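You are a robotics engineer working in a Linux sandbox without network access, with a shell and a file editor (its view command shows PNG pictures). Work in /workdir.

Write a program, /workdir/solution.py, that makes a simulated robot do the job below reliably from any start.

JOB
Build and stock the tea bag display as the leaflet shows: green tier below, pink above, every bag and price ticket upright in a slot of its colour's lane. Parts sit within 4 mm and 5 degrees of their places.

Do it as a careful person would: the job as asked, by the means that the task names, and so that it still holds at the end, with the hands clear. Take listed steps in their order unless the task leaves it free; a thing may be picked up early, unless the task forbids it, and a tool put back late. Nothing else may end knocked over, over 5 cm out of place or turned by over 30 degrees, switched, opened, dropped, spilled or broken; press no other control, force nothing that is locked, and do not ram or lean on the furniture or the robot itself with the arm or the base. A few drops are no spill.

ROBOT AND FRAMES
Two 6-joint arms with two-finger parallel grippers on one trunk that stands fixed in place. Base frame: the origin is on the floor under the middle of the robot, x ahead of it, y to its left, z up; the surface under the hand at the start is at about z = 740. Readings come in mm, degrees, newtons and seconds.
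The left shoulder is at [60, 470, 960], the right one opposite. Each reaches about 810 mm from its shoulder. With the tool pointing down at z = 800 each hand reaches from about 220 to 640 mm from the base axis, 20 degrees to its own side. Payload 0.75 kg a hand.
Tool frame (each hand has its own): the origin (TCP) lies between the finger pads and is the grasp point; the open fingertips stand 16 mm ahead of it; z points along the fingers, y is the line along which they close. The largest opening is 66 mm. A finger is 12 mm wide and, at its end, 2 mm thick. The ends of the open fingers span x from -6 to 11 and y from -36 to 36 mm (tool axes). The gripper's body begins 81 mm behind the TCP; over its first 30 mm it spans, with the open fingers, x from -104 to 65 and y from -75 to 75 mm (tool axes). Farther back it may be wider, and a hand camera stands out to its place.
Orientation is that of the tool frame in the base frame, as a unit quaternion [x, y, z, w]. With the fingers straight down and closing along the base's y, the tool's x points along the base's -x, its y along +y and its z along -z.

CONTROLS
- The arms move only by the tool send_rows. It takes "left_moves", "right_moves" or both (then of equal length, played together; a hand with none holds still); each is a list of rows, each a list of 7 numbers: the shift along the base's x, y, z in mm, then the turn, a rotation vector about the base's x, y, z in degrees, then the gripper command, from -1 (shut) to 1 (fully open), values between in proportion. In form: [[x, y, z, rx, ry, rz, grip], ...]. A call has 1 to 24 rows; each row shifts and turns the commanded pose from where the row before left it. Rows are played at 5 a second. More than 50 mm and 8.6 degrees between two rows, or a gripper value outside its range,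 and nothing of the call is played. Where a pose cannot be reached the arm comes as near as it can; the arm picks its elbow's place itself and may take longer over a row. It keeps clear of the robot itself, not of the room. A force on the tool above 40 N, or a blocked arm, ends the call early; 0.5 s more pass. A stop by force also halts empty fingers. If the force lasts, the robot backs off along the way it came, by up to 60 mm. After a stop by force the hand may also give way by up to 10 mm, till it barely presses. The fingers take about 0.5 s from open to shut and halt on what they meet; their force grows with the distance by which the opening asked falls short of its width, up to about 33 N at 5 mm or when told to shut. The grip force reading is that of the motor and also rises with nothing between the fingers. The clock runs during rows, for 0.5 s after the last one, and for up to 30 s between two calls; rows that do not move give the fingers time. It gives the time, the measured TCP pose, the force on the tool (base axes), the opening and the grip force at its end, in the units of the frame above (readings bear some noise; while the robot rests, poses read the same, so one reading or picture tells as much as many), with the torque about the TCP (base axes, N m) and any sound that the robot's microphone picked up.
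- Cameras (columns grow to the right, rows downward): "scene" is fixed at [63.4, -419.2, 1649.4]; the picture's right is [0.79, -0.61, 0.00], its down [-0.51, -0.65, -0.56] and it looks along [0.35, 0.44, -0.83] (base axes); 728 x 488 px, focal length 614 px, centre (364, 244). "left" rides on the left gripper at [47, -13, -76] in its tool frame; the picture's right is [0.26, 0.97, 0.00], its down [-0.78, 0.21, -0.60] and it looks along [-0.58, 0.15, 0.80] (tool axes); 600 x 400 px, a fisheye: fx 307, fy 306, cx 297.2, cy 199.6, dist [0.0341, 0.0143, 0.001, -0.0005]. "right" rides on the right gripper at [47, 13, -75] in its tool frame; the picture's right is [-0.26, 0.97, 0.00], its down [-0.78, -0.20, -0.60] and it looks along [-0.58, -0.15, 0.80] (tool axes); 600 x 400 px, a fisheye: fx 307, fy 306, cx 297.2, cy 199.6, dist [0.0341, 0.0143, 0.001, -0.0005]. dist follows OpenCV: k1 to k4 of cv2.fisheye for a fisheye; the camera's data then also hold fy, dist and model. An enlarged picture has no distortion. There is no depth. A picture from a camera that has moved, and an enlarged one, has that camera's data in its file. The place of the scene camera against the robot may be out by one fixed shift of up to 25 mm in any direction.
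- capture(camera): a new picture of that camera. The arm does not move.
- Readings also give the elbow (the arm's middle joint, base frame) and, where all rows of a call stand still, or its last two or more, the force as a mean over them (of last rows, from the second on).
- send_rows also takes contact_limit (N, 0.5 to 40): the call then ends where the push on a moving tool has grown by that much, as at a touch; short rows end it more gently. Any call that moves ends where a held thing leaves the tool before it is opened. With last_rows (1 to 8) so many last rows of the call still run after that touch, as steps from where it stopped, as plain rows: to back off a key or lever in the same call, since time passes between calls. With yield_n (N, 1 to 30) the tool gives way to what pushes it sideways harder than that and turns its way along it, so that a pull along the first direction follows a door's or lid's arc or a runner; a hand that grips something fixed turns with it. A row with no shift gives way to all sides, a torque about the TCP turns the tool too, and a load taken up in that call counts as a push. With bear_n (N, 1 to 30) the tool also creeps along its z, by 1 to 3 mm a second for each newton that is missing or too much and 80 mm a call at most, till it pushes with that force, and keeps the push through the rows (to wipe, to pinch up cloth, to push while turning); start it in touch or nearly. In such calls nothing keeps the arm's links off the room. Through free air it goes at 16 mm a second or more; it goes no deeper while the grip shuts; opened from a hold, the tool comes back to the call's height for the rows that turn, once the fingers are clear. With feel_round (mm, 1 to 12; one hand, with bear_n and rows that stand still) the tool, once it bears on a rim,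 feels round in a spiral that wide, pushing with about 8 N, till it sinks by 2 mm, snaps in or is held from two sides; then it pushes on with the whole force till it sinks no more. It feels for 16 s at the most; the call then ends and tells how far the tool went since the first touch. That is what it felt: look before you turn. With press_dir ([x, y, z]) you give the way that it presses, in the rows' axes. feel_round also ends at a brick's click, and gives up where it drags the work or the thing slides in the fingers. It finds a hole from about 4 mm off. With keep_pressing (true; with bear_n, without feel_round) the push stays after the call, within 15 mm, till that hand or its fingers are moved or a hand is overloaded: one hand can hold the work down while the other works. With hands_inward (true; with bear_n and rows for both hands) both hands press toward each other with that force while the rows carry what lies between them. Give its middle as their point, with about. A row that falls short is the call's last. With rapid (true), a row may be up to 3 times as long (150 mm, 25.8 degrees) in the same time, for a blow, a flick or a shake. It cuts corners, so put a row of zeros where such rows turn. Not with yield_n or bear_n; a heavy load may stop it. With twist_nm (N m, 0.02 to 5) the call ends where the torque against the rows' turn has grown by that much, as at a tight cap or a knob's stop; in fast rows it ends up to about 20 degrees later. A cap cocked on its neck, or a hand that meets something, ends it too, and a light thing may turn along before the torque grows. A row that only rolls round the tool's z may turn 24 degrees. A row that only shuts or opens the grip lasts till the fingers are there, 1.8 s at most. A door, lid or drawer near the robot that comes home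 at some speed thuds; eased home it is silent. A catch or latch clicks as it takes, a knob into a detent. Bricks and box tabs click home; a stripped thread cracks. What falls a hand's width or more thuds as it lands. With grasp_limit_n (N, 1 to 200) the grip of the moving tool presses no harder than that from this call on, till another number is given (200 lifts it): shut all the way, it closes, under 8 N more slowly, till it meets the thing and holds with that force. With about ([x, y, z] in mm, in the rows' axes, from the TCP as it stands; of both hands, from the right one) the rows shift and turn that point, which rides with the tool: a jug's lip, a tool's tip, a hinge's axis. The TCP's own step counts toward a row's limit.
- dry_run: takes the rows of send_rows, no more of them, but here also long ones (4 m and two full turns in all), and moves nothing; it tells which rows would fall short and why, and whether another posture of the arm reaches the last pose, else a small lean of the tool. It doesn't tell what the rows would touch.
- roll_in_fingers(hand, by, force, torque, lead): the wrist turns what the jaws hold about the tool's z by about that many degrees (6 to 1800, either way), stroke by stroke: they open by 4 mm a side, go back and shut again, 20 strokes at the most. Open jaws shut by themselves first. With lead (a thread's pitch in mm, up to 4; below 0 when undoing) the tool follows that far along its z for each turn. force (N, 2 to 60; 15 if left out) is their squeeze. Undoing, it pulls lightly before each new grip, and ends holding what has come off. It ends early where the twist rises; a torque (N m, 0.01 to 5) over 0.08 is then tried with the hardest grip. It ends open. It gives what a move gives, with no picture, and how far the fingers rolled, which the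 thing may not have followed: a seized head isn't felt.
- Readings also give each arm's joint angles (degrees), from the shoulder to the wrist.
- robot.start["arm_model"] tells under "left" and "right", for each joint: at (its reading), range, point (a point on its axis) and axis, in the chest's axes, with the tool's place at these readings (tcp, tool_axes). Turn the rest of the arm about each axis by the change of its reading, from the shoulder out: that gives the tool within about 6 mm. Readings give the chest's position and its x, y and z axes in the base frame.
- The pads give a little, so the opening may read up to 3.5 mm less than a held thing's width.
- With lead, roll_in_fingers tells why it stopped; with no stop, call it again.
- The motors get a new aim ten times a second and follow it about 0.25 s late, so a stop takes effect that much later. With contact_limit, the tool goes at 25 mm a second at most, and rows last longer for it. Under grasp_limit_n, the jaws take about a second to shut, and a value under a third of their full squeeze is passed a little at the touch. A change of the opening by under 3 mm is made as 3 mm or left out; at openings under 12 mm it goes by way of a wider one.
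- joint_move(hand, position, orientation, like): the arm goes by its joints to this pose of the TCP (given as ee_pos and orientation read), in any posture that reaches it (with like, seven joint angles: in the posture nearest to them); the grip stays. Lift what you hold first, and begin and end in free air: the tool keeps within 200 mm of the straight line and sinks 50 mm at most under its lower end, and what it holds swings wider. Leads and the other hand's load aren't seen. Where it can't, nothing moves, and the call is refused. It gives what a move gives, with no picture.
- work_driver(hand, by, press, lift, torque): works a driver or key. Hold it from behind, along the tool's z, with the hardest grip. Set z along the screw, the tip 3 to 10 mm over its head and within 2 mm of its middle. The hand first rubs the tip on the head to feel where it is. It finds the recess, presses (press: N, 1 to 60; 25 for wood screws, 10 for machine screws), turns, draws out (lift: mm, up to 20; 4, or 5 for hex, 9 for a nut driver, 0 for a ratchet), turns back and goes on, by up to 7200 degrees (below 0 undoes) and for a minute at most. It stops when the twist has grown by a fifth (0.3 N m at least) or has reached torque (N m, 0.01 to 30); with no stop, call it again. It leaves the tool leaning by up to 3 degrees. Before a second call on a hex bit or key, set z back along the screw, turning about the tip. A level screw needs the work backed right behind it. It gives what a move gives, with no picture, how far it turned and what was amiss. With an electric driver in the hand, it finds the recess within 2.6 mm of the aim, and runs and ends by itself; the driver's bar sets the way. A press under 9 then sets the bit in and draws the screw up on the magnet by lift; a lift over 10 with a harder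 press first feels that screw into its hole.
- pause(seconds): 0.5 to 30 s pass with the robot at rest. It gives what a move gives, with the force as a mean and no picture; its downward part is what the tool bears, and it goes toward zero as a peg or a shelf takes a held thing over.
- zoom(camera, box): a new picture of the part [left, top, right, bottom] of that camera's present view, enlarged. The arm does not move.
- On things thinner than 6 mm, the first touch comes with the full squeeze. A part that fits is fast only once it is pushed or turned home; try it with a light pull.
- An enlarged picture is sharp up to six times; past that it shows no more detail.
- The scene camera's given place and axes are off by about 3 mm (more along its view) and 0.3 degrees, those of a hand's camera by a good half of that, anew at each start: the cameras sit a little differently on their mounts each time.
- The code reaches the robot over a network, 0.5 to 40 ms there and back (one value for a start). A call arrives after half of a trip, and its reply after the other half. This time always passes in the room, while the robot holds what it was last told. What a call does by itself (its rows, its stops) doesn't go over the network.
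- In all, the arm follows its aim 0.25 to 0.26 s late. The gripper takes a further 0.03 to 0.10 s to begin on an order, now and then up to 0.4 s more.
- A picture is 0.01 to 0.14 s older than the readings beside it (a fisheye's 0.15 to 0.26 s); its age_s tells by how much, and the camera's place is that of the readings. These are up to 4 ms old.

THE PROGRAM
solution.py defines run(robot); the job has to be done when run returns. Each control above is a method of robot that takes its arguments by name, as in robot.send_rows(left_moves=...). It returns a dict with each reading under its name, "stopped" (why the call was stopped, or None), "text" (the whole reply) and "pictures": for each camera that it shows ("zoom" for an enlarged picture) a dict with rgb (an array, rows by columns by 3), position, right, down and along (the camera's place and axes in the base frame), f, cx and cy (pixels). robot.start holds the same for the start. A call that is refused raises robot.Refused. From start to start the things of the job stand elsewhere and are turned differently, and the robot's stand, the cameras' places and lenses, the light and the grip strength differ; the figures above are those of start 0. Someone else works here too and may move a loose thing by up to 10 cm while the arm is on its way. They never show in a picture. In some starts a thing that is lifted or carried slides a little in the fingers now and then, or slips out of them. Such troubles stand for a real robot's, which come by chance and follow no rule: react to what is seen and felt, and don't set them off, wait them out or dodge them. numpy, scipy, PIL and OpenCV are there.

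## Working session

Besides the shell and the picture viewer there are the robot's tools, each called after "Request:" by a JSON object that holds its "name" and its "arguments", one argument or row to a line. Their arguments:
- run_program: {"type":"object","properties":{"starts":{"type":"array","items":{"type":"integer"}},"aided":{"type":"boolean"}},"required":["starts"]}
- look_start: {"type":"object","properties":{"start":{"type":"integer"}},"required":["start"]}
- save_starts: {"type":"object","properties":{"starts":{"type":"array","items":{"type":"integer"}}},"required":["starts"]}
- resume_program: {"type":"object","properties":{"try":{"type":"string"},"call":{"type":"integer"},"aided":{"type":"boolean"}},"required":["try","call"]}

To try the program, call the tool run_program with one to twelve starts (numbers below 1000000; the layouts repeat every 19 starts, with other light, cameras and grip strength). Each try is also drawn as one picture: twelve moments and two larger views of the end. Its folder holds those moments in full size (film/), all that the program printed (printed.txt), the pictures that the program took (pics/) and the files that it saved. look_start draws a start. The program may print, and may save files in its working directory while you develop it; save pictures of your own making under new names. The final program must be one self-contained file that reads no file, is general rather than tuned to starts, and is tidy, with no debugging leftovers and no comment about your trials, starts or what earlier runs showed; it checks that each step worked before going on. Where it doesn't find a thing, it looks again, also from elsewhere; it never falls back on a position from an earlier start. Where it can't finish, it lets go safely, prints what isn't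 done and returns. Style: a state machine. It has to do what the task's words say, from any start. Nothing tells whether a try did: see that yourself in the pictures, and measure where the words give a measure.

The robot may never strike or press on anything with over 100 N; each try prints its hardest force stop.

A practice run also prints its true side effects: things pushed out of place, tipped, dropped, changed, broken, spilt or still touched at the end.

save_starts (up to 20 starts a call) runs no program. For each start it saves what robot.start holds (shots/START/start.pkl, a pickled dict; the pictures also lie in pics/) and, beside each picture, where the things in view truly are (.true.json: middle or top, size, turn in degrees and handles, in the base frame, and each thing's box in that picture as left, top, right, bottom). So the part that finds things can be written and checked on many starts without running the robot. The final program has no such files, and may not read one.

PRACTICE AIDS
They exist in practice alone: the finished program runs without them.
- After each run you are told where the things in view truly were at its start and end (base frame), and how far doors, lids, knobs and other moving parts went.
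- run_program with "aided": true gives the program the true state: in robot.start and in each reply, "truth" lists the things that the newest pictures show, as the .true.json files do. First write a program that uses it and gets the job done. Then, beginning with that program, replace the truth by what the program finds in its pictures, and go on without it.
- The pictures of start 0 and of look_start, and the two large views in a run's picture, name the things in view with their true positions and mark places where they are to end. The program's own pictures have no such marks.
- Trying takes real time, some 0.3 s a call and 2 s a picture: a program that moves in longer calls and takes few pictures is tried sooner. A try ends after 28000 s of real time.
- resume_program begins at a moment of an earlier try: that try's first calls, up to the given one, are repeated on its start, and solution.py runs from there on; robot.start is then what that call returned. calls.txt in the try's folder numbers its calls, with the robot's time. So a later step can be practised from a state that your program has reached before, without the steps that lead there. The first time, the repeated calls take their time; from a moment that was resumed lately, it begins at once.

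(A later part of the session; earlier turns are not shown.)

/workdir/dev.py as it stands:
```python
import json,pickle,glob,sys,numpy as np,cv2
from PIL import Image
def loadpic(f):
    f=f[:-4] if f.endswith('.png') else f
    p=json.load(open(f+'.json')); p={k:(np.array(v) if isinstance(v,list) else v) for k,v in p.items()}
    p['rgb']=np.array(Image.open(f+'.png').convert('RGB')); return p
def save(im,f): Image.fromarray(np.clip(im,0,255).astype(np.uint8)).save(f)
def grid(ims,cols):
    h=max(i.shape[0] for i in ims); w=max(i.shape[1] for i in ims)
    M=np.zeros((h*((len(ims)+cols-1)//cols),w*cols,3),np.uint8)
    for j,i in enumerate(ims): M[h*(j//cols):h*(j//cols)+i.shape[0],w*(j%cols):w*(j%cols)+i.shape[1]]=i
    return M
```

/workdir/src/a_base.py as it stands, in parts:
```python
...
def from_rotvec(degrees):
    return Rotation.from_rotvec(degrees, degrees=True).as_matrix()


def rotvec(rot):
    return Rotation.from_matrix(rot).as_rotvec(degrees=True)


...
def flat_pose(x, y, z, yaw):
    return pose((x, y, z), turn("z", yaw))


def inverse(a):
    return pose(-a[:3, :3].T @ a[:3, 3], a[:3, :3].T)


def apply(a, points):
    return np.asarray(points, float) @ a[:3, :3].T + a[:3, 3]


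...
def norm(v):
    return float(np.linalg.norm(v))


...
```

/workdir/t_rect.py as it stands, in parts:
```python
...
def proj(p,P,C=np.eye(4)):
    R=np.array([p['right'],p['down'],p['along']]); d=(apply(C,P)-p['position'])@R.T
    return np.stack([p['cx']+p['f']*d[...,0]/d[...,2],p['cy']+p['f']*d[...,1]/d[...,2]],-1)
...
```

View /workdir/pics/a.png

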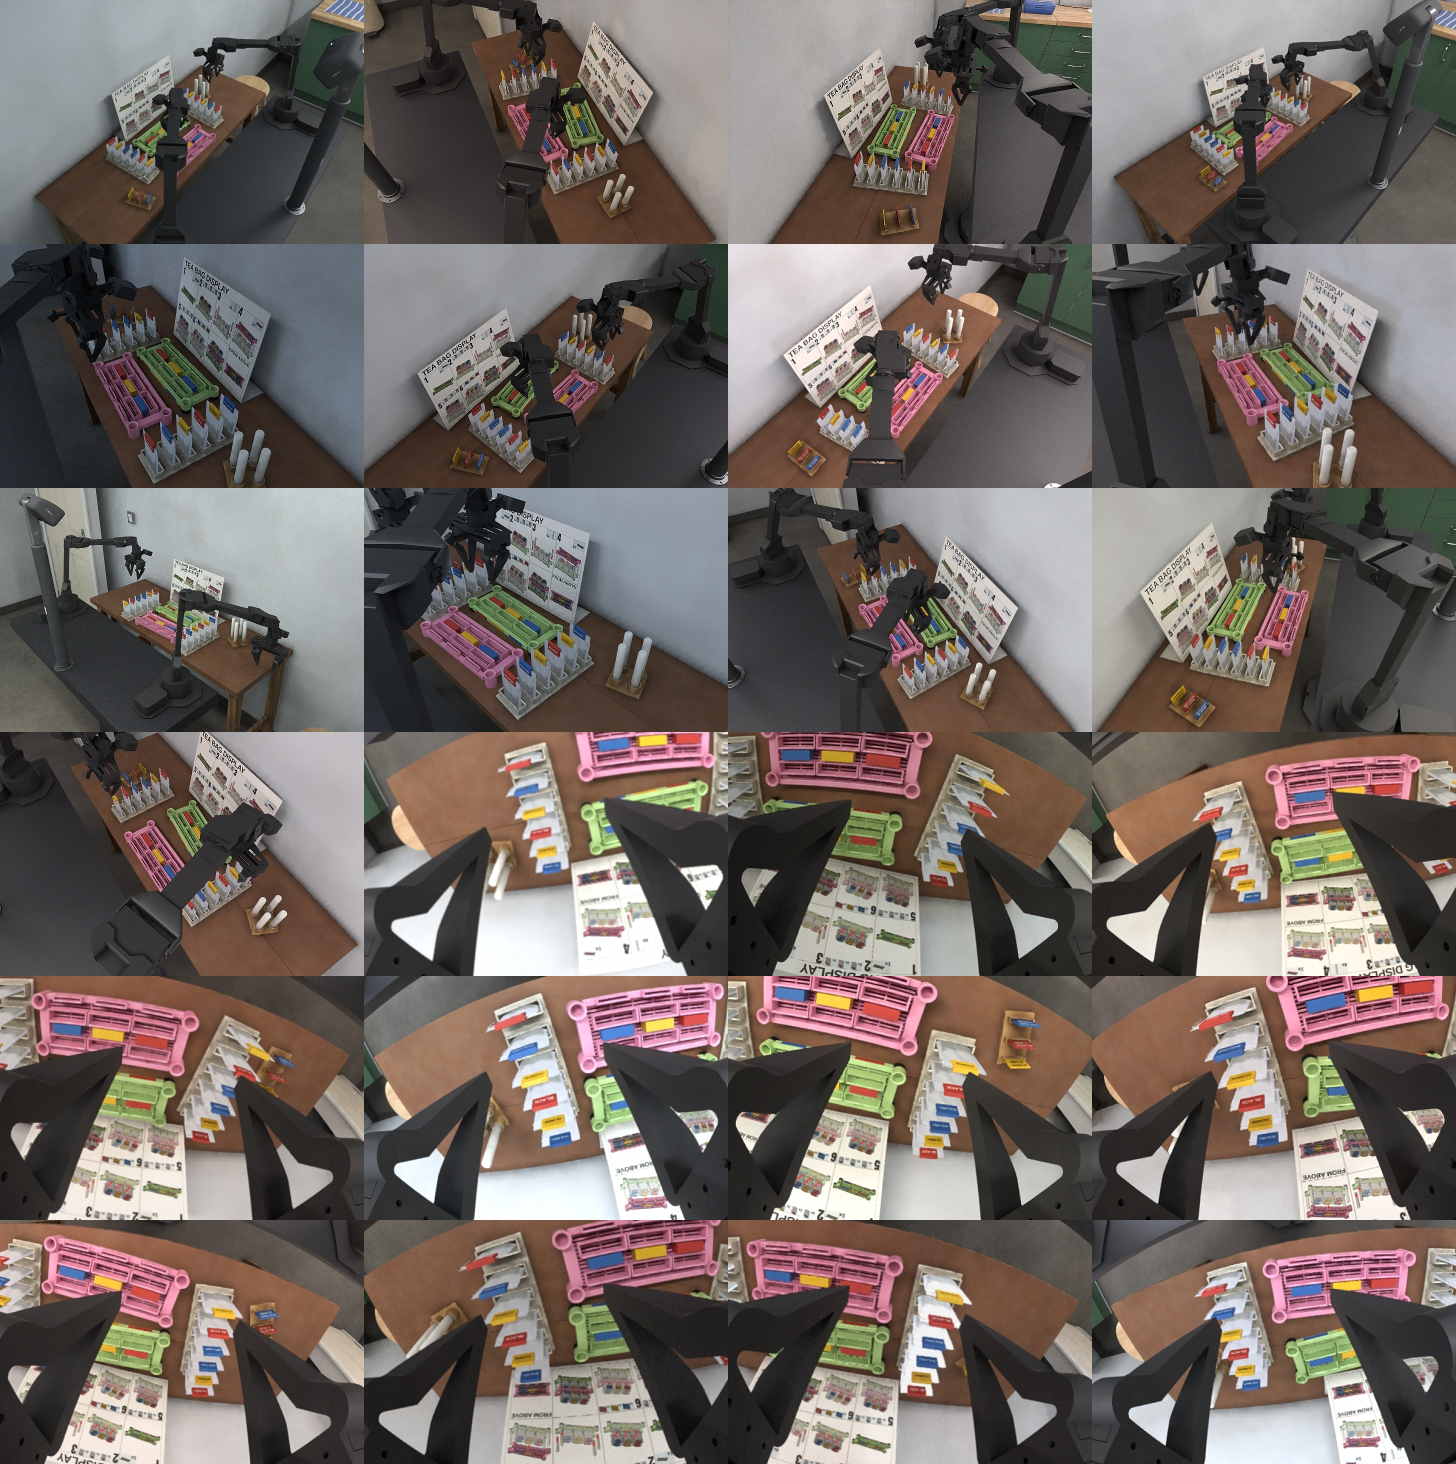

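```bash
cd /workdir; cat > t_col.py <<'E'
from dev import *
def wb(rgb):
    x=cv2.blur(rgb.astype(np.float32),(5,5))[::3,::3].reshape(-1,3)
    x=x[(x.min(1)>60)&(x.max(1)<240)]
    c=np.log(x[:,[0,2]]/x[:,[1]]); m=np.zeros(2)
    for r in (0.25,0.15,0.1,0.06,0.06): m=np.median(c[np.linalg.norm(c-m,axis=1)<r],0)
    return np.exp([-m[0],0,-m[1]])
import matplotlib
E
python3 -c "import matplotlib" 2>&1; sed -i '$d' t_col.py; cat >> t_col.py <<'E'
out=[]
for cam in ('scene','left'):
    H=np.zeros((600,600,3)); N=np.zeros((600,600))
    for s in range(19):
        p=loadpic(f'shots/{s}/pics/000_{cam}'); g=wb(p['rgb']); print(s,g.round(2),end=';')
        x=cv2.GaussianBlur(p['rgb'].astype(np.float32),(0,0),.8)*g
        gr=np.abs(cv2.Laplacian(x.astype(np.float32),-1,ksize=3)).sum(2)
        x=x[(x.sum(2)>120)&(gr<60)]; c=x/x.sum(1,keepdims=True)
        i=np.clip((c[:,0]*750).astype(int),0,599); j=np.clip((c[:,1]*1000).astype(int),0,599)
        np.add.at(N,(j,i),1); np.add.at(H,(j,i),x/x.max(1,keepdims=True)*255)
    im=(H/np.maximum(N,1)[...,None]*np.clip(np.log1p(N)/4,0,1)[...,None]).astype(np.uint8)
    for k in range(1,8): cv2.line(im,(k*75,590),(k*75,600),(255,255,255)); cv2.putText(im,f'.{k}',(k*75,585),0,.4,(255,255,255)); cv2.putText(im,f'.{k}',(0,k*100+4),0,.4,(255,255,255))
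    out.append(im); print()
save(grid(out,2),'pics/a.png')
E
python3 t_col.py
```

```text
Traceback (most recent call last):
  File "<string>", line 1, in <module>
    import matplotlib
ModuleNotFoundError: No module named 'matplotlib'
0 [0.95 1.   1.03];1 [0.95 1.   1.03];2 [1.   1.   1.04];3 [0.98 1.   1.01];4 [0.98 1.   1.  ];5 [1.03 1.   0.97];6 [1.05 1.   0.98];7 [0.95 1.   1.03];8 [0.97 1.   1.01];9 [1.   1.   0.99];10 [1.1  1.   0.91];11 [1.01 1.   0.98];12 [0.96 1.   0.98];13 [0.99 1.   0.97];14 [1.04 1.   1.  ];15 [1.07 1.   0.93];16 [1.01 1.   0.98];17 [0.99 1.   1.03];18 [0.97 1.   0.98];
0 [0.98 1.   1.  ];1 [1.   1.   1.02];2 [1.   1.   1.05];3 [0.98 1.   1.09];4 [0.96 1.   1.03];5 [0.96 1.   1.01];6 [1.   1.   1.03];7 [0.95 1.   1.04];8 [0.95 1.   1.03];9 [0.97 1.   0.99];10 [0.95 1.   1.04];11 [0.97 1.   1.  ];12 [0.97 1.   0.98];13 [1.02 1.   0.98];14 [1.03 1.   1.  ];15 [0.98 1.   1.  ];16 [1. 1. 1.];17 [0.96 1.   1.05];18 [0.98 1.   0.99];
```

View /workdir/pics/a.png

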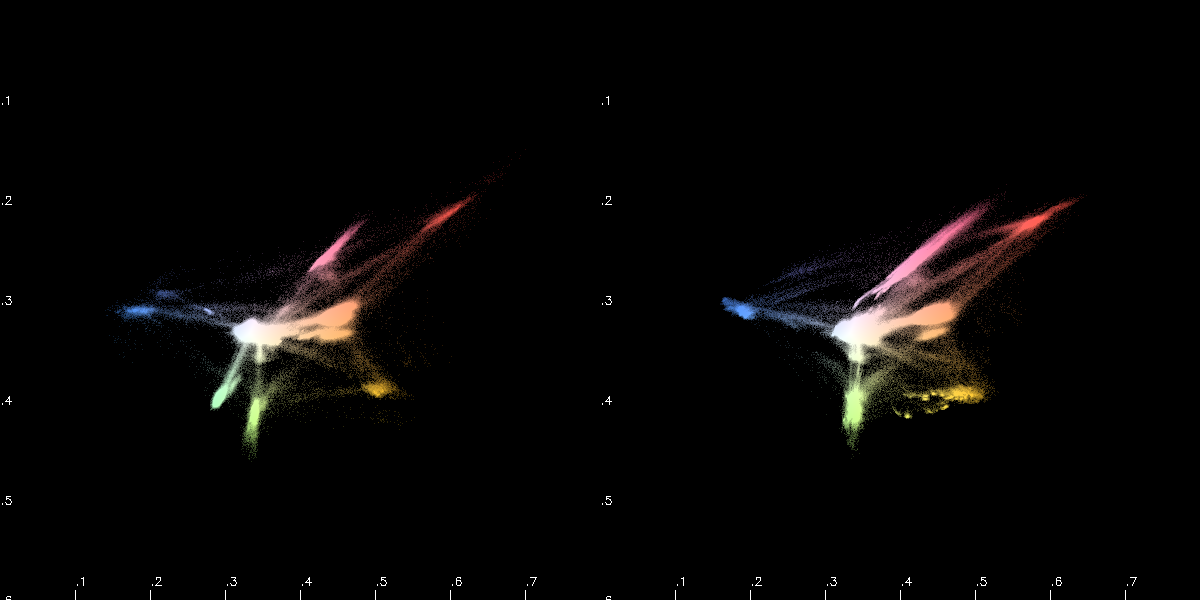

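```bash
cd /workdir; cat > src/b_vision.py <<'E'


# ---------------------------------------------------------------- pictures

# Each material covers a short stretch of the (r, g) chromaticity plane.
HUES = {
    "pink": ((0.385, 0.285), (0.505, 0.210)),
    "green": ((0.336, 0.385), (0.335, 0.460)),
    "red": ((0.540, 0.235), (0.700, 0.160)),
    "yellow": ((0.425, 0.405), (0.550, 0.390)),
    "blue": ((0.250, 0.315), (0.150, 0.300)),
    "table": ((0.415, 0.320), (0.480, 0.303)),
    "wood": ((0.440, 0.335), (0.490, 0.330)),
    "white": ((0.325, 0.328), (0.360, 0.338)),
}
MATERIALS = list(HUES) + ["black", "hidden"]
BLACK, HIDDEN = MATERIALS.index("black"), MATERIALS.index("hidden")
WHITE, TABLE_HUE, WOOD = (MATERIALS.index(m) for m in ("white", "table", "wood"))


def hue_table():
    grid = np.stack(np.meshgrid(*[np.arange(256) / 320] * 2, indexing="ij"), -1)
    far = []
    for a, b in HUES.values():
        a, along = np.array(a), np.subtract(b, a)
        t = np.clip((grid - a) @ along / (along @ along), 0, 1)
        far.append((((grid - a - t[..., None] * along) * (1, 1.5)) ** 2).sum(-1))
    far = np.stack(far, -1)
    weight = np.exp(-(far - far.min(-1, keepdims=True)) / (2 * 0.022 ** 2))
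    return (weight / weight.sum(-1, keepdims=True)).astype(np.float32)


HUE_TABLE = hue_table()


def white_balance(rgb):
    """Channel gains that make the room's grey surfaces neutral."""
    x = cv2.blur(rgb.astype(np.float32), (5, 5))[::3, ::3].reshape(-1, 3)
    x = x[(x.min(1) > 40) & (x.max(1) < 240)]
    cast, centre = np.log(x[:, [0, 2]] / x[:, [1]]), np.zeros(2)
    for reach in (0.25, 0.15, 0.1, 0.06, 0.06):
        near = cast[np.linalg.norm(cast - centre, axis=1) < reach]
        if len(near):
            centre = np.median(near, 0)
    return np.exp([-centre[0], 0, -centre[1]]).astype(np.float32)


def camera_pose(picture):
    axes = np.column_stack([picture[k] for k in ("right", "down", "along")])
    return pose(picture["position"], Rotation.from_matrix(axes).as_matrix())


class View:
    """One picture, taken by a camera that rides on the body `mount` at `local`."""

    def __init__(self, picture, gains, mount, local):
        self.mount, self.local = mount, local
        self.focal = np.array([picture["f"], picture.get("fy", picture["f"])])
        self.centre = np.array([picture["cx"], picture["cy"]]) - 0.5
        self.dist = picture["dist"] if picture.get("model") == "fisheye" else None
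        self.image = cv2.GaussianBlur(picture["rgb"].astype(np.float32) * gains, (0, 0), 0.7)
        self.size = np.array(self.image.shape[1::-1])
        total = self.image.sum(2) + 1e-3
        index = np.clip(self.image[..., :2] / total[..., None] * 320 + 0.5, 0, 255).astype(int)
        share = HUE_TABLE[index[..., 0], index[..., 1]]
        browns = total[share[..., TABLE_HUE] > 0.6]
        self.light = float(np.median(browns)) if len(browns) > 500 else float(np.mean(total)) * 0.7
        bright = np.clip((total / self.light - 0.85) / 0.35, 0, 1)
        lit = np.clip((total / self.light - 0.15) / 0.15, 0, 1)
        share *= lit[..., None]
        black = share[..., WHITE] * (1 - bright) + 1 - lit
        share[..., WHITE] *= bright
        share[..., WOOD] *= np.clip((total / self.light - 0.7) / 0.3, 0, 1)
        self.share = np.dstack([share, black])

    def pose(self):
        return self.mount.world() @ self.local

    def pixels(self, points):
        """Pixels of points given in the camera's frame."""
        if self.dist is None:
            flat = points[..., :2] / np.maximum(points[..., 2:], 1e-3)
        else:
            side = np.linalg.norm(points[..., :2], axis=-1, keepdims=True) + 1e-9
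            angle = np.arctan2(side, points[..., 2:])
            flat = points[..., :2] / side * self._bend(angle)
        return flat * self.focal + self.centre

    def _bend(self, angle):
        return angle * np.polyval([*self.dist[::-1], 1], angle ** 2)

    def project(self, points):
        return self.pixels(apply(inverse(self.pose()), points))

    def rays(self, pixels):
        """Unit directions, in base axes, through pixels."""
        flat = (np.asarray(pixels, float) - self.centre) / self.focal
        side = np.linalg.norm(flat, axis=-1, keepdims=True) + 1e-9
        angle = np.arctan(side)
        if self.dist is not None:
            for _ in range(6):
                angle = angle * side / self._bend(angle)
        return np.concatenate([flat / side * np.sin(angle), np.cos(angle)], -1) @ self.pose()[:3, :3].T

    def on_level(self, pixels, height):
        rays, eye = self.rays(pixels), self.pose()[:3, 3]
        return eye + rays * ((height - eye[2]) / np.minimum(rays[..., 2:], -1e-3))

    def holds(self, pixels, margin=2):
        return ((pixels > margin) & (pixels < self.size - 1 - margin)).all(-1)

    def share_at(self, pixels, material):
        """How much each pixel looks like its material (nothing outside the picture)."""
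        at = np.clip(np.rint(pixels), 0, self.size - 1).astype(int)
        return self.share[at[..., 1], at[..., 0], material] * self.holds(pixels, 0)


# ---------------------------------------------------------------- solids

class Shape:
    """A rigid shape of boxes and of cylinders along its z, each of one material.

    A primitive whose `sharp` is False hides what is behind it but offers no edges.
    """

    def __init__(self, spacing=2.0):
        self.spacing = spacing
        self.boxes, self.cylinders, self._rims = [], [], []

    def box(self, xs, ys, zs, material, sharp=True):
        low, high = np.sort(np.array([xs, ys, zs], float), axis=1).T
        material = MATERIALS.index(material)
        self.boxes.append((*low, *high, material))
        for axis in range(3 if sharp else 0):
            a, b = np.eye(3)[[(axis + 1) % 3, (axis + 2) % 3]]
            along = np.eye(3)[axis]
            for first in (a, -a):
                for second in (b, -b):
                    edge = (low + high) / 2 + (first + second) * (high - low) / 2
                    points = edge + self._marks(high[axis] - low[axis])[:, None] * along
                    self._rim(points, first, second, material)
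        return self

    def cylinder(self, x, y, radius, zs, material, sharp=True):
        material = MATERIALS.index(material)
        self.cylinders.append((x, y, radius, *zs, material, sharp))
        if sharp:
            angle = np.linspace(0, 2 * np.pi, int(2 * np.pi * radius / self.spacing), endpoint=False)
            out = np.column_stack([np.cos(angle), np.sin(angle), 0 * angle])
            for z, face in zip(zs, (-UP, UP)):
                self._rim(out * radius + (x, y, z), out, face, material)
        return self

    def _marks(self, length):
        count = int(round((length - 2) / self.spacing))
        return (np.arange(count) - (count - 1) / 2) * self.spacing

    def _rim(self, points, first, second, material):
        faces = [np.broadcast_to(f, points.shape) for f in (first, second)]
        self._rims.append(np.column_stack([points, *faces, np.full(len(points), material)]))

    def done(self):
        self.boxes = np.array(self.boxes).reshape(-1, 7)
        self.cylinders = np.array(self.cylinders, float).reshape(-1, 7)
        self.rims = np.concatenate(self._rims + [np.zeros((0, 10))])
        c = self.cylinders
        self.lows = np.vstack([self.boxes[:, :3], np.column_stack([c[:, :2] - c[:, 2:3], c[:, 3]])])
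        self.highs = np.vstack([self.boxes[:, 3:6], np.column_stack([c[:, :2] + c[:, 2:3], c[:, 4]])])
        self.low, self.high = self.lows.min(0), self.highs.max(0)
        self.middle, self.radius = (self.low + self.high) / 2, norm(self.high - self.low) / 2
        self.materials = np.r_[self.boxes[:, 6], c[:, 5]].astype(int)
        return self

    def outline(self, eye):
        """Points, tangents, outward directions and materials of the outlines seen from eye."""
        points, first, second = self.rims[:, :3], self.rims[:, 3:6], self.rims[:, 6:9]
        keep = ((points - eye) * first).sum(1) * ((points - eye) * second).sum(1) < 0
        found = [np.column_stack([points, np.cross(first, second), first + second, self.rims[:, 9]])[keep]]
        for x, y, radius, z0, z1, material, sharp in self.cylinders:
            away = np.hypot(eye[0] - x, eye[1] - y)
            heights = self._marks(z1 - z0) + (z0 + z1) / 2
            for sign in (1, -1) if sharp and away > radius else ():
                angle = np.arctan2(eye[1] - y, eye[0] - x) + sign * np.arccos(radius / away)
                out = np.array([np.cos(angle), np.sin(angle), 0])
                line = np.tile([*(out * radius + (x, y, 0)), *UP, *out, material], (len(heights), 1))
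                line[:, 2] = heights
                found.append(line)
        return np.concatenate(found)

    def cast(self, eye, rays):
        """Distance to, and material of, the first hit of each ray (in the shape's frame)."""
        safe = np.where(np.abs(rays) < 1e-9, 1e-9, rays)[:, None]
        a, b = (self.lows - eye) / safe, (self.highs - eye) / safe
        enter, leave = np.minimum(a, b).max(2), np.maximum(a, b).min(2)
        if len(self.cylinders):
            n = len(self.boxes)
            off = eye[:2] - self.cylinders[:, :2]
            flat = (rays[:, :2] ** 2).sum(1)[:, None] + 1e-12
            half = rays[:, :2] @ off.T
            root = half ** 2 - flat * ((off ** 2).sum(1) - self.cylinders[:, 2] ** 2)
            width = np.sqrt(np.maximum(root, 0))
            enter[:, n:] = np.maximum(enter[:, n:], (-half - width) / flat)
            leave[:, n:] = np.where(root > 0, np.minimum(leave[:, n:], (-half + width) / flat), -1)
        enter = np.where((enter < leave) & (enter > 0), enter, np.inf)
        return enter.min(1), self.materials[enter.argmin(1)]


class Body:
    """Something with a pose: a part, a hand or a camera. It may ride on a parent."""

    def __init__(self, name, shape, place, parent=None):
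        self.name, self.shape, self.pose, self.parent = name, shape, place, parent

    def world(self):
        return self.pose if self.parent is None else self.parent.world() @ self.pose

    def place(self):
        return self.world()[:3, 3]

    def ride_on(self, parent):
        world = self.world()
        self.parent = parent
        self.pose = world if parent is None else inverse(parent.world()) @ world

    def follows(self, other):
        return self is other or (self.parent is not None and self.parent.follows(other))


def cast(bodies, eye, rays):
    """Distance, material and index of the body that each ray meets first."""
    depth = np.full(len(rays), np.inf)
    material, owner = np.full(len(rays), TABLE_HUE), np.full(len(rays), -1)
    for index, body in enumerate(bodies):
        world = body.world()
        to_middle = apply(world, body.shape.middle) - eye
        near = np.flatnonzero(to_middle @ to_middle - (rays @ to_middle) ** 2 < body.shape.radius ** 2)
        if len(near):
            hit, met = body.shape.cast(apply(inverse(world), eye), rays[near] @ world[:3, :3])
            first = hit < depth[near]
            depth[near[first]], material[near[first]], owner[near[first]] = hit[first], met[first], index
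    return depth, material, owner


# ---------------------------------------------------------------- fitting shapes to pictures

class Edges:
    """The colour edges that one body should show in one view, and where they were found."""

    def __init__(self, view, body, bodies, spacing=4.0):
        self.view, self.body = view, body
        world, eye = body.world(), view.pose()[:3, 3]
        line = body.shape.outline(apply(inverse(world), eye))
        points = apply(world, line[:, :3])
        at = view.project(points)
        along = view.project(points + line[:, 3:6] @ world[:3, :3].T * 0.5) - at
        out = view.project(points + line[:, 6:9] @ world[:3, :3].T * 0.5) - at
        length = np.linalg.norm(along, axis=1) + 1e-9
        normal = along[:, ::-1] * (1, -1) / length[:, None]
        normal *= np.sign((normal * out).sum(1))[:, None]
        cover = np.cumsum(np.minimum(length * 2 * body.shape.spacing, spacing)) // spacing
        keep = np.flatnonzero(view.holds(at, 5) & (np.diff(cover, prepend=-1) > 0))
        sides = np.concatenate([at[keep] - normal[keep] * 1.5, at[keep] + normal[keep] * 2.5, at[keep] - normal[keep] * 0.2])
        depth, met, _ = (x.reshape(3, -1) for x in cast(bodies, eye, view.rays(sides)))
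        material = line[keep, 9].astype(int)
        seen = ((met[0] == material) & (met[1] != material) & (met[1] < BLACK)
                & (depth[2] > np.linalg.norm(points[keep] - eye, axis=1) - 4))
        keep = keep[seen]
        self.points, self.normal, self.material = line[keep, :3], normal[keep], material[seen]
        self.found = np.zeros((len(keep), 2))
        self.weight = np.zeros(len(keep))

    def predicted(self):
        return self.view.pixels(apply(inverse(self.view.pose()) @ self.body.world(), self.points))

    def contrast(self, at):
        """How clearly the material ends at the pixels `at`, going outward."""
        material = self.material
        return (self.view.share_at(at - self.normal * 2, material)
                - self.view.share_at(at + self.normal * 2, material))

    def search(self, reach):
        if not len(self.points):
            return
        steps = np.arange(-reach - 3, reach + 4)
        start = self.predicted()
        at = start + steps[:, None, None] * self.normal
        score = self.contrast(at) * (1 - 0.5 * (steps[:, None] / reach) ** 2)
        score[:3] = score[-3:] = 0
        best = score.argmax(0)
        rough = at[best, np.arange(len(best))]
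        fine = np.arange(-3.5, 3.6, 0.5)
        grid = (rough + fine[:, None, None] * self.normal).astype(np.float32)
        colours = cv2.remap(self.view.image, grid[..., 0], grid[..., 1], cv2.INTER_LINEAR, borderMode=cv2.BORDER_REPLICATE)
        change = colours[-2] - colours[1]
        slope = np.maximum((np.diff(colours, axis=0) * change).sum(2), 0)
        slope = np.maximum(slope - 0.4 * slope.max(0), 0) + 1e-9
        offset = (slope * (fine[1:, None] - 0.25)).sum(0) / slope.sum(0)
        self.found = rough + offset[:, None] * self.normal
        clear = self.view.share_at(rough + self.normal * 3.5, BLACK) < 0.6
        self.weight = (self.contrast(rough) > 0.4) * (score.max(0) > 0) * clear * 1.0

    def misses(self):
        return ((self.predicted() - self.found) * self.normal).sum(1)

    def agreeing(self, within=1.5):
        return int(((np.abs(self.misses()) < within) * self.weight).sum())


def nudged(place, step):
    return place @ pose(step[:3], from_rotvec(step[3:]))


class Fit:
    """Moves the `free` bodies so that the `targets` lie on their edges in the views.

    `free` maps a body to the spread of its pose: mm along and degrees about its own axes.
    """

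    PIXEL_NOISE = 1.5

    def __init__(self, views, targets, bodies, free, reaches=(6, 3, 3), origins=None):
        self.free = list(free)
        self.origins = [(origins or {}).get(b, b.pose) for b in self.free]
        prior = np.concatenate([1 / np.asarray(free[b], float) for b in self.free])
        state = np.concatenate([np.r_[d[:3, 3], rotvec(d[:3, :3])]
                                for d in (inverse(o) @ b.pose for o, b in zip(self.origins, self.free))])
        for reach in reaches:
            self.edges = [Edges(view, body, bodies) for view in views for body in targets]
            self.edges = [e for e in self.edges if len(e.points)]
            for edges in self.edges:
                edges.search(reach)
            for scale in (reach * 0.6, reach * 0.4, reach * 0.3):
                misses, slopes = self._linearise(state)
                weight = np.concatenate([e.weight for e in self.edges] + [np.zeros(0)])
                weight = weight / (1 + (misses / scale) ** 2) ** 2 / self.PIXEL_NOISE ** 2
                self.information = slopes.T @ (slopes * weight[:, None])
                normal = self.information + np.diag(prior ** 2)
                state = state - np.linalg.solve(normal, slopes.T @ (weight * misses) + prior ** 2 * state)
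                self._set(state)
        self.covariance = np.linalg.inv(normal)

    def _set(self, state):
        for body, origin, step in zip(self.free, self.origins, state.reshape(-1, 6)):
            body.pose = nudged(origin, step)

    def _linearise(self, state):
        misses = [e.misses() for e in self.edges]
        slopes = [np.zeros((len(m), len(state))) for m in misses]
        for column in range(len(state)):
            body, origin = self.free[column // 6], self.origins[column // 6]
            before = body.pose
            body.pose = nudged(origin, state.reshape(-1, 6)[column // 6] + np.eye(6)[column % 6] * 0.01)
            for edges, miss, slope in zip(self.edges, misses, slopes):
                if edges.body.follows(body) != edges.view.mount.follows(body):
                    slope[:, column] = (edges.misses() - miss) / 0.01
            body.pose = before
        return np.concatenate(misses + [np.zeros(0)]), np.vstack(slopes + [np.zeros((0, len(state)))])

    def count(self, body=None):
        """How many edge points agree with the pictures, and how many were looked for."""
        edges = [e for e in self.edges if body is None or e.body is body]
        return sum(e.agreeing() for e in edges), sum(len(e.points) for e in edges)

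    def share(self, body=None):
        good, total = self.count(body)
        return good / max(total, 1)

    def spread(self, body):
        i = self.free.index(body) * 6
        return self.covariance[i:i + 6, i:i + 6]

    def revert(self):
        for body, origin in zip(self.free, self.origins):
            body.pose = origin


def swing_onto(view, targets, bodies, degrees):
    """Coarse search: turns the view's mount about the camera until the targets' edges fit."""
    edges = [Edges(view, body, bodies, 9.0) for body in targets]
    edges = [e for e in edges if len(e.points)]
    if not edges:
        return
    camera = view.pose()
    step = np.degrees(3 / view.focal[0])
    swings = np.arange(-int(degrees / step), int(degrees / step) + 1) * step
    pans = np.stack(np.meshgrid(swings, swings), -1).reshape(-1, 2)
    best, best_turn = -np.inf, None
    for roll in np.arange(-int(degrees / 1.5), int(degrees / 1.5) + 1) * 1.5:
        turns = from_rotvec(np.column_stack([pans, np.full(len(pans), roll)]))
        score = 0
        for e in edges:
            local = apply(inverse(camera) @ e.body.world(), e.points)
            score = score + e.contrast(view.pixels(local @ turns)).sum(1)
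        if score.max() > best:
            best, best_turn = score.max(), turns[score.argmax()]
    view.mount.pose = camera @ pose(rot=best_turn) @ inverse(view.local)
E
cat >> dev.py <<'E'
import os
def src(*names):
    return '\n'.join(open(f).read() for f in sorted(glob.glob('/workdir/src/*.py')) if not names or os.path.basename(f)[0] in names)
def overlay(view,edges,k=1,crop=None):
    im=np.clip(view.image*min(200/view.light,1.6),0,255).astype(np.uint8)
    if k!=1: im=cv2.resize(im,None,fx=k,fy=k,interpolation=cv2.INTER_CUBIC)
    for e in edges:
        if e.view is not view: continue
        m=e.misses()
        for p,w,d in zip(e.predicted(),e.weight,m):
            c=(0,255,0) if w and abs(d)<1.5 else (255,255,0) if w else (0,255,255)
            cv2.circle(im,tuple(np.rint(((p+.5)*k-.5)*16).astype(int)),12,c,-1,cv2.LINE_AA,4)
    return im
E
cat > t_geo.py <<'E'
from dev import *
exec(src('a','b'))
P=dict(su=50,sv=145,sr=15.5,top=43,foot=16,bu=9.7,bv=30,bz=43,pitch=84,r0=50,r1=62,rv=135,rz0=16,rz1=31,e0=128,e1=150,ez0=16,ez1=31,ez=40,wu0=12.3,wu1=37.7,wv=40.3,wz=43,tu0=52,tu1=63,tv=29,tz=43)
def tier(col,P):
    globals().update(P); s=Shape()
    for a in(-1,1):
        for b in(-1,1):
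            s.cylinder(a*su,b*sv,sr,(foot if col=='green' else 0,top),col)
            if col=='green': s.cylinder(a*su,b*sv,sr-1,(0,foot),'black',False)
        s.box((a*r0,a*r1),(-rv,rv),(rz0,rz1),col)
        s.box((-ez,ez),(a*e0,a*e1),(ez0,ez1),col)
    s.box((-r0-1,r0+1),(-e0-1,e0+1),(rz0+1,rz0+4),col,False)
    for k,c in zip((1,0,-1),('red','yellow','blue')):
        y=k*pitch
        s.box((-bu,bu),(y-bv,y+bv),(20,bz),c)
        for a in(-1,1): s.box((a*wu0,a*wu1),(y-wv,y+wv),(20,wz),col,False)
        if col=='pink': s.box((-tu0,-tu1),(y-tv,y+tv),(30,tz),col)
        else: s.box((-r1-.3,-r1+1),(y-30,y+30),(rz0-.2,rz1+.2),'hidden',False)
    return s.done()
def views():
    out=[]
    for run,s,ids in (('002_start0',0,('009','010')),('004_start1',1,('003','004')),('004_start2',2,('003','004')),('004_start3',3,('003','004'))):
        g=white_balance(loadpic(f'runs/{run}/pics/000_scene')['rgb'])
        T=json.load(open(f'shots/{s}/pics/000_scene.true.json'))['things']
        for i,t in zip(ids,T[:2]):
            out.append((loadpic(f'runs/{run}/pics/{i}_zoom'),g,t,2.0))
    g=white_balance(loadpic('runs/005_start0/pics/000_left')['rgb']); T=json.load(open(f'shots/0/pics/000_scene.true.json'))['things']
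    for f in sorted(glob.glob('runs/005_start0/pics/*_left.png'))[1:5]: out.append((loadpic(f),g,T[1],7))
    g=white_balance(loadpic('runs/003_start0/pics/000_right')['rgb'])
    for f,k in (('003',0),('011',0),('014',1),('016',0),('019',1)): out.append((loadpic(f'runs/003_start0/pics/{f}_right'),g,T[k],7))
    return out
if __name__=='__main__':
    import time
    ims=[];V=[]
    for p,g,t,sw in views():
        t0=time.time()
        cam=Body('c',None,camera_pose(p)); v=View(p,g,cam,np.eye(4)); col=t['name'].split()[0]
        b=Body(col,tier(col,P),flat_pose(*t['centre'][:2],740,t['yaw']+90)); c0=cam.pose
        t1=time.time(); swing_onto(v,[b],[b],sw); t2=time.time()
        f=Fit([v],[b],[b],{cam:[30,30,30,5,5,5]},(12,8,5,3,3)); t3=time.time()
        print(col,f.count(),gap(c0,cam.pose).round(1),round(t1-t0,2),round(t2-t1,2),round(t3-t2,2))
        ims.append(overlay(v,f.edges)); V.append((v,b))
    save(grid([ims[i] for i in (0,1,2,3,9,10,12,14)],2),'pics/a.png')
    pickle.dump([v.mount.pose for v,b in V],open('geo_poses.pkl','wb'))
E
python3 t_geo.py
```

```text
green (312, 358) [ 34.1 -36.2   2.3   1.    1.8   1.2] 0.05 0.12 0.05
pink (372, 443) [ 33.8 -47.7 -22.9   2.2   1.6   1.3] 0.04 0.11 0.06
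green (275, 332) [ 28.2  36.8 -11.1  -1.4   1.7  -0.6] 0.04 0.07 0.05
pink (365, 498) [ 33.3  39.9 -32.6  -2.1   1.7  -1. ] 0.04 0.1 0.05
green (198, 316) [36.3 -9.3 15.7  0.4  1.3  1.3] 0.04 0.13 0.05
pink (182, 436) [32.4  3.5  4.   0.6  1.4  0.6] 0.04 0.15 0.06
green (276, 331) [ 30.7  13.  -11.5  -1.2   1.5  -0.1] 0.04 0.14 0.05
pink (350, 439) [ 32.1  16.1 -26.4  -1.6   1.6  -0.1] 0.04 0.15 0.05
pink (194, 388) [ 2.8  0.4  0.2 -0.3  1.4  2.9] 0.02 0.12 0.05
pink (177, 312) [ 0.3 -0.6  3.5 -1.1  1.   2.5] 0.02 0.1 0.05
pink (191, 241) [-4.4  0.5 -2.5 -1.5  0.5  3. ] 0.03 0.08 0.04
pink (223, 313) [-4.   3.1 -4.3 -1.5  0.1  2.9] 0.03 0.11 0.04
green (186, 206) [-7.9 13.1  3.8  1.3 -3.5 -2.2] 0.03 0.07 0.04
green (172, 219) [-8.2 13.9  1.2  0.3 -4.4 -3.6] 0.02 0.07 0.04
pink (235, 293) [-6.4 11.7  3.   1.9 -3.1 -1.9] 0.03 0.09 0.04
green (191, 214) [-14.2  12.7   1.    2.4  -4.    0.7] 0.02 0.07 0.04
pink (147, 179) [-11.1   3.5  -8.6  -2.5  -1.5  -2.8] 0.03 0.05 0.03
```

View /workdir/pics/a.png

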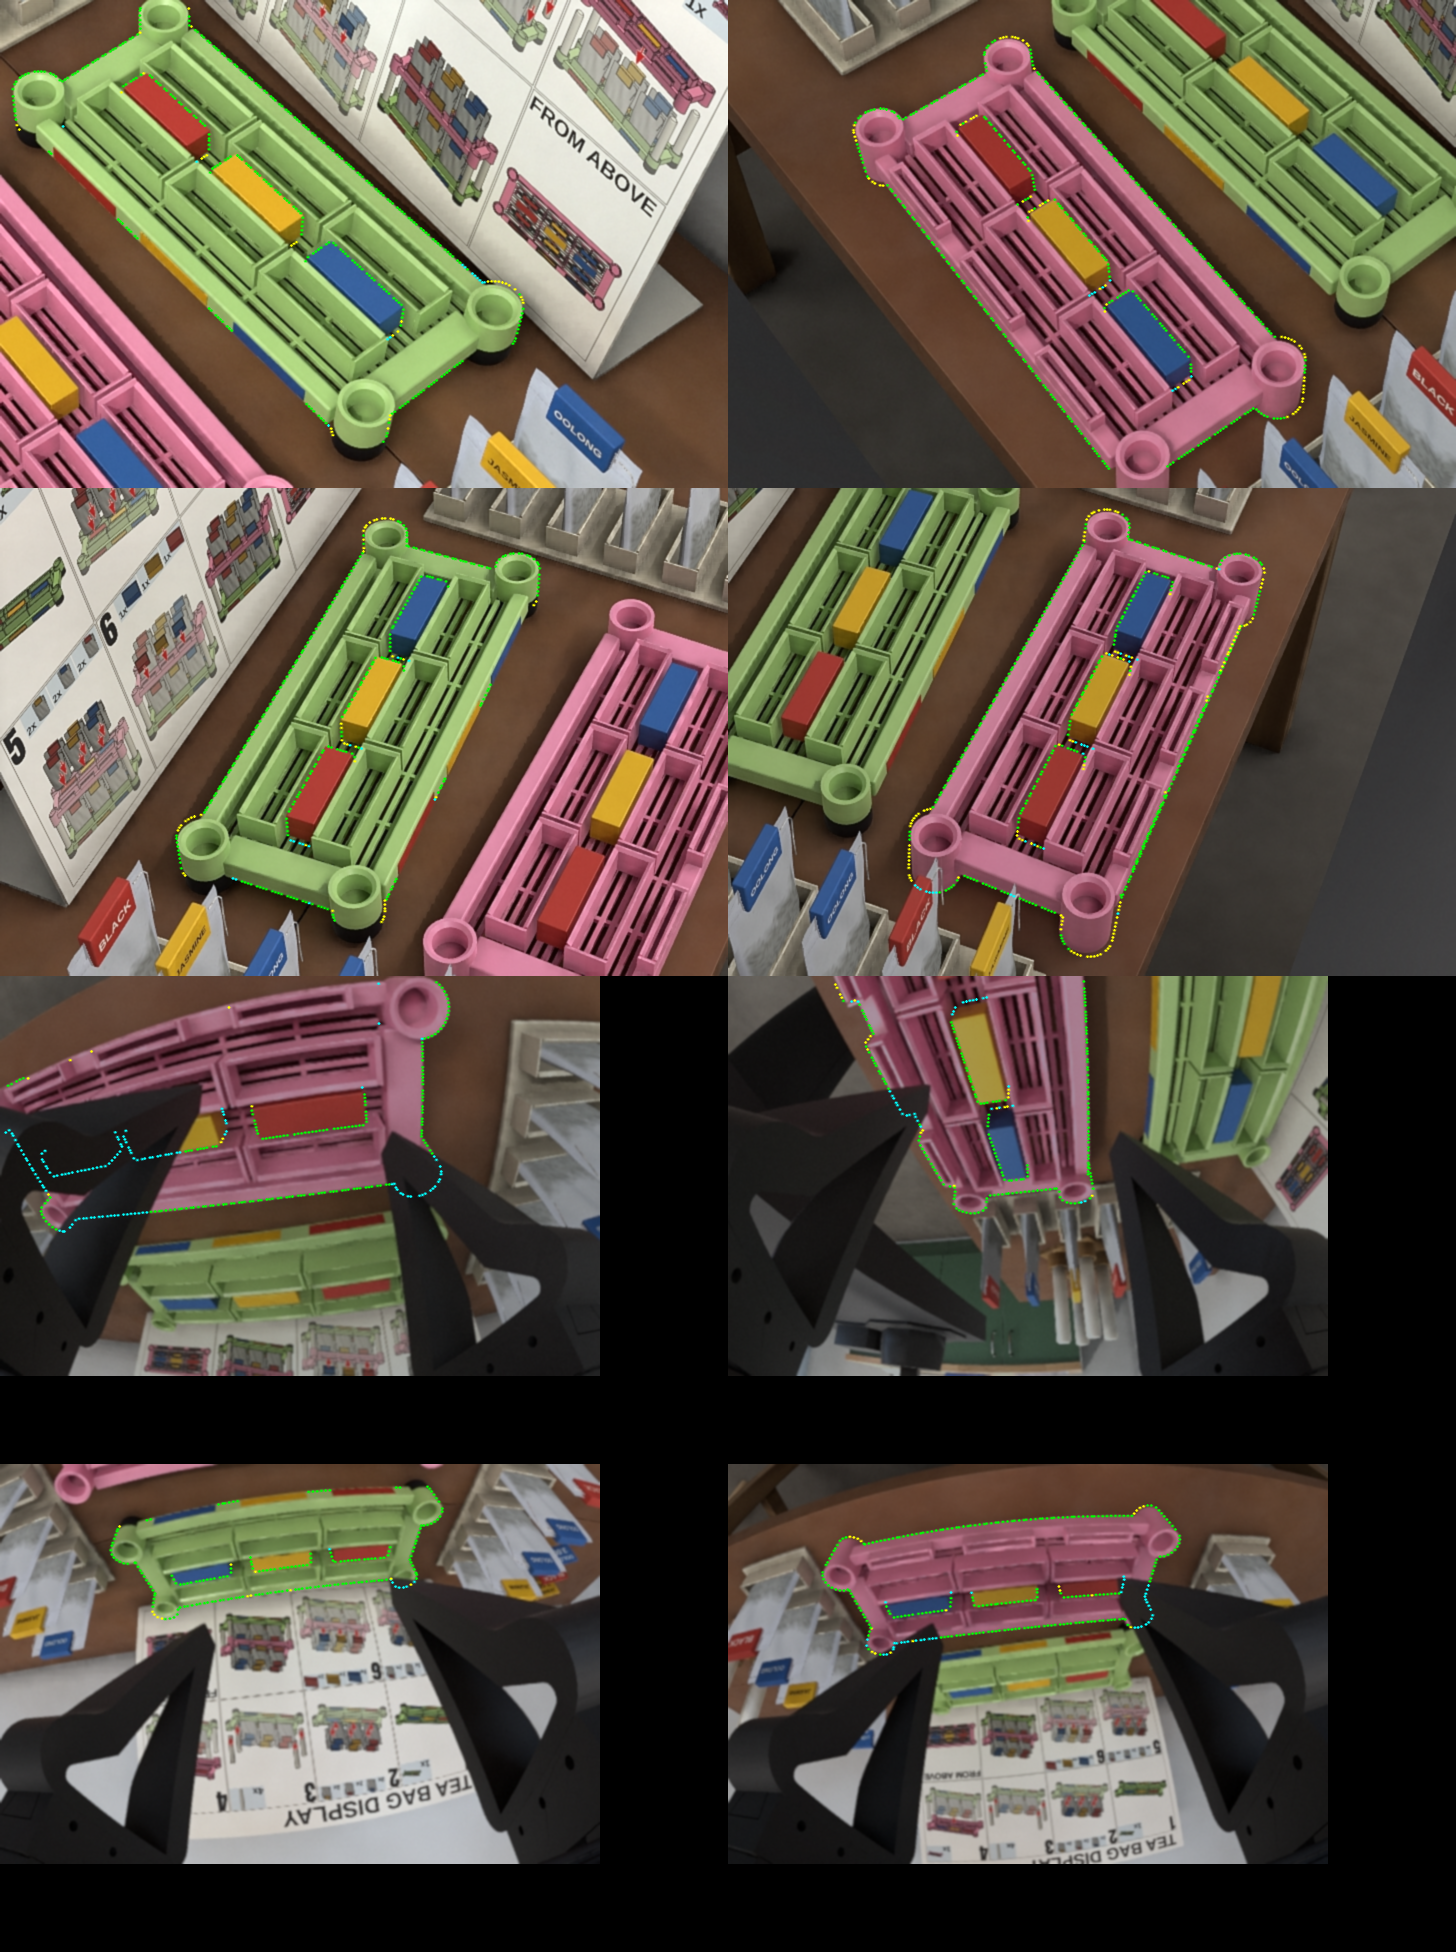

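```bash
cd /workdir; cat > geofit.py <<'E'
from dev import *
from scipy.spatial import cKDTree
def refine(G,P,build,items,fixed=(),iters=6,sig=3.0,cam_sig=(30,30,30,5,5,5),reach=(8,6,5,4,3,3)):
    """items: list of (views, bodies, targets, free); build(name,P)->Shape or None"""
    Fit,Edges,apply,inverse,nudged=(G[k] for k in('Fit','Edges','apply','inverse','nudged'))
    keys=[k for k in P if k not in fixed]; P0=dict(P)
    for it in range(iters):
        cache={}
        def shp(name,k=None):
            if (name,k) not in cache:
                Q=dict(P)
                if k: Q[k]+=0.002
                cache[name,k]=build(name,Q)
            return cache[name,k]
        H=np.zeros((len(keys)+1,)*2); g=np.zeros(len(keys)+1); tot=[]; fits=[]
        for views,bodies,targets,free in items:
            for b in bodies:
                s=shp(b.name)
                if s is not None: b.shape=s
            r=reach[min(it,len(reach)-1)]
            f=Fit(views,targets,bodies,free,(r,r)); fits.append(f)
            st=np.concatenate([np.r_[d[:3,3],G['rotvec'](d[:3,:3])] for d in (inverse(o)@b.pose for o,b in zip(f.origins,f.free))])
            m,J=f._linearise(st); w=np.concatenate([e.weight for e in f.edges]); w=w/(1+(m/(r*.4))**2)**2
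            K=[]
            for e in f.edges:
                eye=apply(inverse(e.body.world()),e.view.pose()[:3,3]); p0=e.points; m0=e.misses(); cols=[]
                for k in keys:
                    s=shp(e.body.name,k)
                    if s is None: cols.append(0*m0); continue
                    o=s.outline(eye)[:,:3]; d,i=cKDTree(o).query(p0); e.points=np.where((d<0.02)[:,None],o[i],p0)
                    cols.append((e.misses()-m0)/0.002); e.points=p0
                cols.append(np.ones(len(m0))); K.append(np.array(cols).T)
            K=np.vstack(K); pr=np.concatenate([1/np.asarray(free[b],float) for b in f.free])
            A=J.T@(J*w[:,None])+np.diag(pr**2); B=J.T@(K*w[:,None]); Ai=np.linalg.inv(A)
            H+=K.T@(K*w[:,None])-B.T@Ai@B; g+=K.T@(w*m)-B.T@Ai@(J.T@(w*m)); tot.append(m[w>0])
        x=np.r_[[P[k]-P0[k] for k in keys],0]; L=np.eye(len(x))/sig**2; L[-1,-1]=1e6
        d=-np.linalg.solve(H+L,g+L@x); C=np.sqrt(np.diag(np.linalg.inv(H+L)))
        for k,v in zip(keys,d): P[k]+=v
        t=np.concatenate(tot); print(it,len(t),'mad',np.median(abs(t)).round(3),'mean',np.median(t).round(3))
    print(', '.join(f'{k}={P[k]:.2f}(±{c:.2f})' for k,c in zip(keys,C)))
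    return fits
E
cat > t_geo2.py <<'E'
from t_geo import *
import t_geo, geofit
from geofit import refine
G=vars(t_geo); items=[]
T=json.load(open(f'shots/0/pics/000_scene.true.json'))['things']
for (p,g,t,sw),c in zip(views(),pickle.load(open('geo_poses.pkl','rb'))):
    cam=Body('c',None,c); v=View(p,g,cam,np.eye(4)); col=t['name'].split()[0]
    b=Body(col,tier(col,P),flat_pose(*t['centre'][:2],740,t['yaw']+90)); items.append(([v],[b],[b],{cam:[30,30,30,5,5,5]}))
L=sorted(glob.glob('runs/005_start0/pics/*_left.png'))[1:5]
for i,f in enumerate(L):
    n=int(os.path.basename(f)[:3]); z=loadpic(f'runs/005_start0/pics/{n+1:03d}_zoom'); p=loadpic(f)
    vs=items[8+i][0]; vs.append(View(z,white_balance(loadpic('runs/005_start0/pics/000_left')['rgb']),vs[0].mount,inverse(camera_pose(p))@camera_pose(z)))
print({k:v for k,v in z.items() if k!='rgb'})
fits=refine(G,P,lambda n,Q:tier(n,Q),items,fixed=('sv','top','wu0','wu1','wv','wz','r0','e0','ez'),iters=8)
save(grid([overlay(items[i][0][-1],fits[i].edges) for i in (8,9,10,11,2,3)],2),'pics/a.png')
pickle.dump([it[0][0].mount.pose for it in items],open('geo_poses2.pkl','wb'))
E
python3 t_geo2.py
```

```text
{'position': array([409.6, 217. , 970.3]), 'right': array([ 0.9735, -0.2245, -0.0433]), 'down': array([-0.1557, -0.7894,  0.5937]), 'along': array([-0.1676, -0.5713, -0.8035]), 'f': 492.6, 'cx': 293.2, 'cy': 456.5, 'age_s': 0.195}
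0 6065 mad 0.424 mean -0.106
1 6091 mad 0.23 mean -0.007
2 6048 mad 0.192 mean 0.003
3 6053 mad 0.168 mean 0.002
4 6049 mad 0.144 mean 0.005
5 5993 mad 0.134 mean 0.003
6 5991 mad 0.131 mean 0.005
7 5985 mad 0.129 mean 0.007
su=49.91(±0.04), sr=15.50(±0.04), foot=20.36(±0.47), bu=9.44(±0.03), bv=29.83(±0.05), bz=44.70(±0.10), pitch=83.08(±0.05), r1=63.84(±0.06), rv=131.85(±0.19), rz0=17.99(±0.20), rz1=31.58(±0.15), e1=149.87(±0.08), ez0=17.34(±0.26), ez1=31.81(±0.13), tu0=51.99(±3.00), tu1=64.04(±0.06), tv=28.72(±0.20), tz=42.93(±0.17)
```

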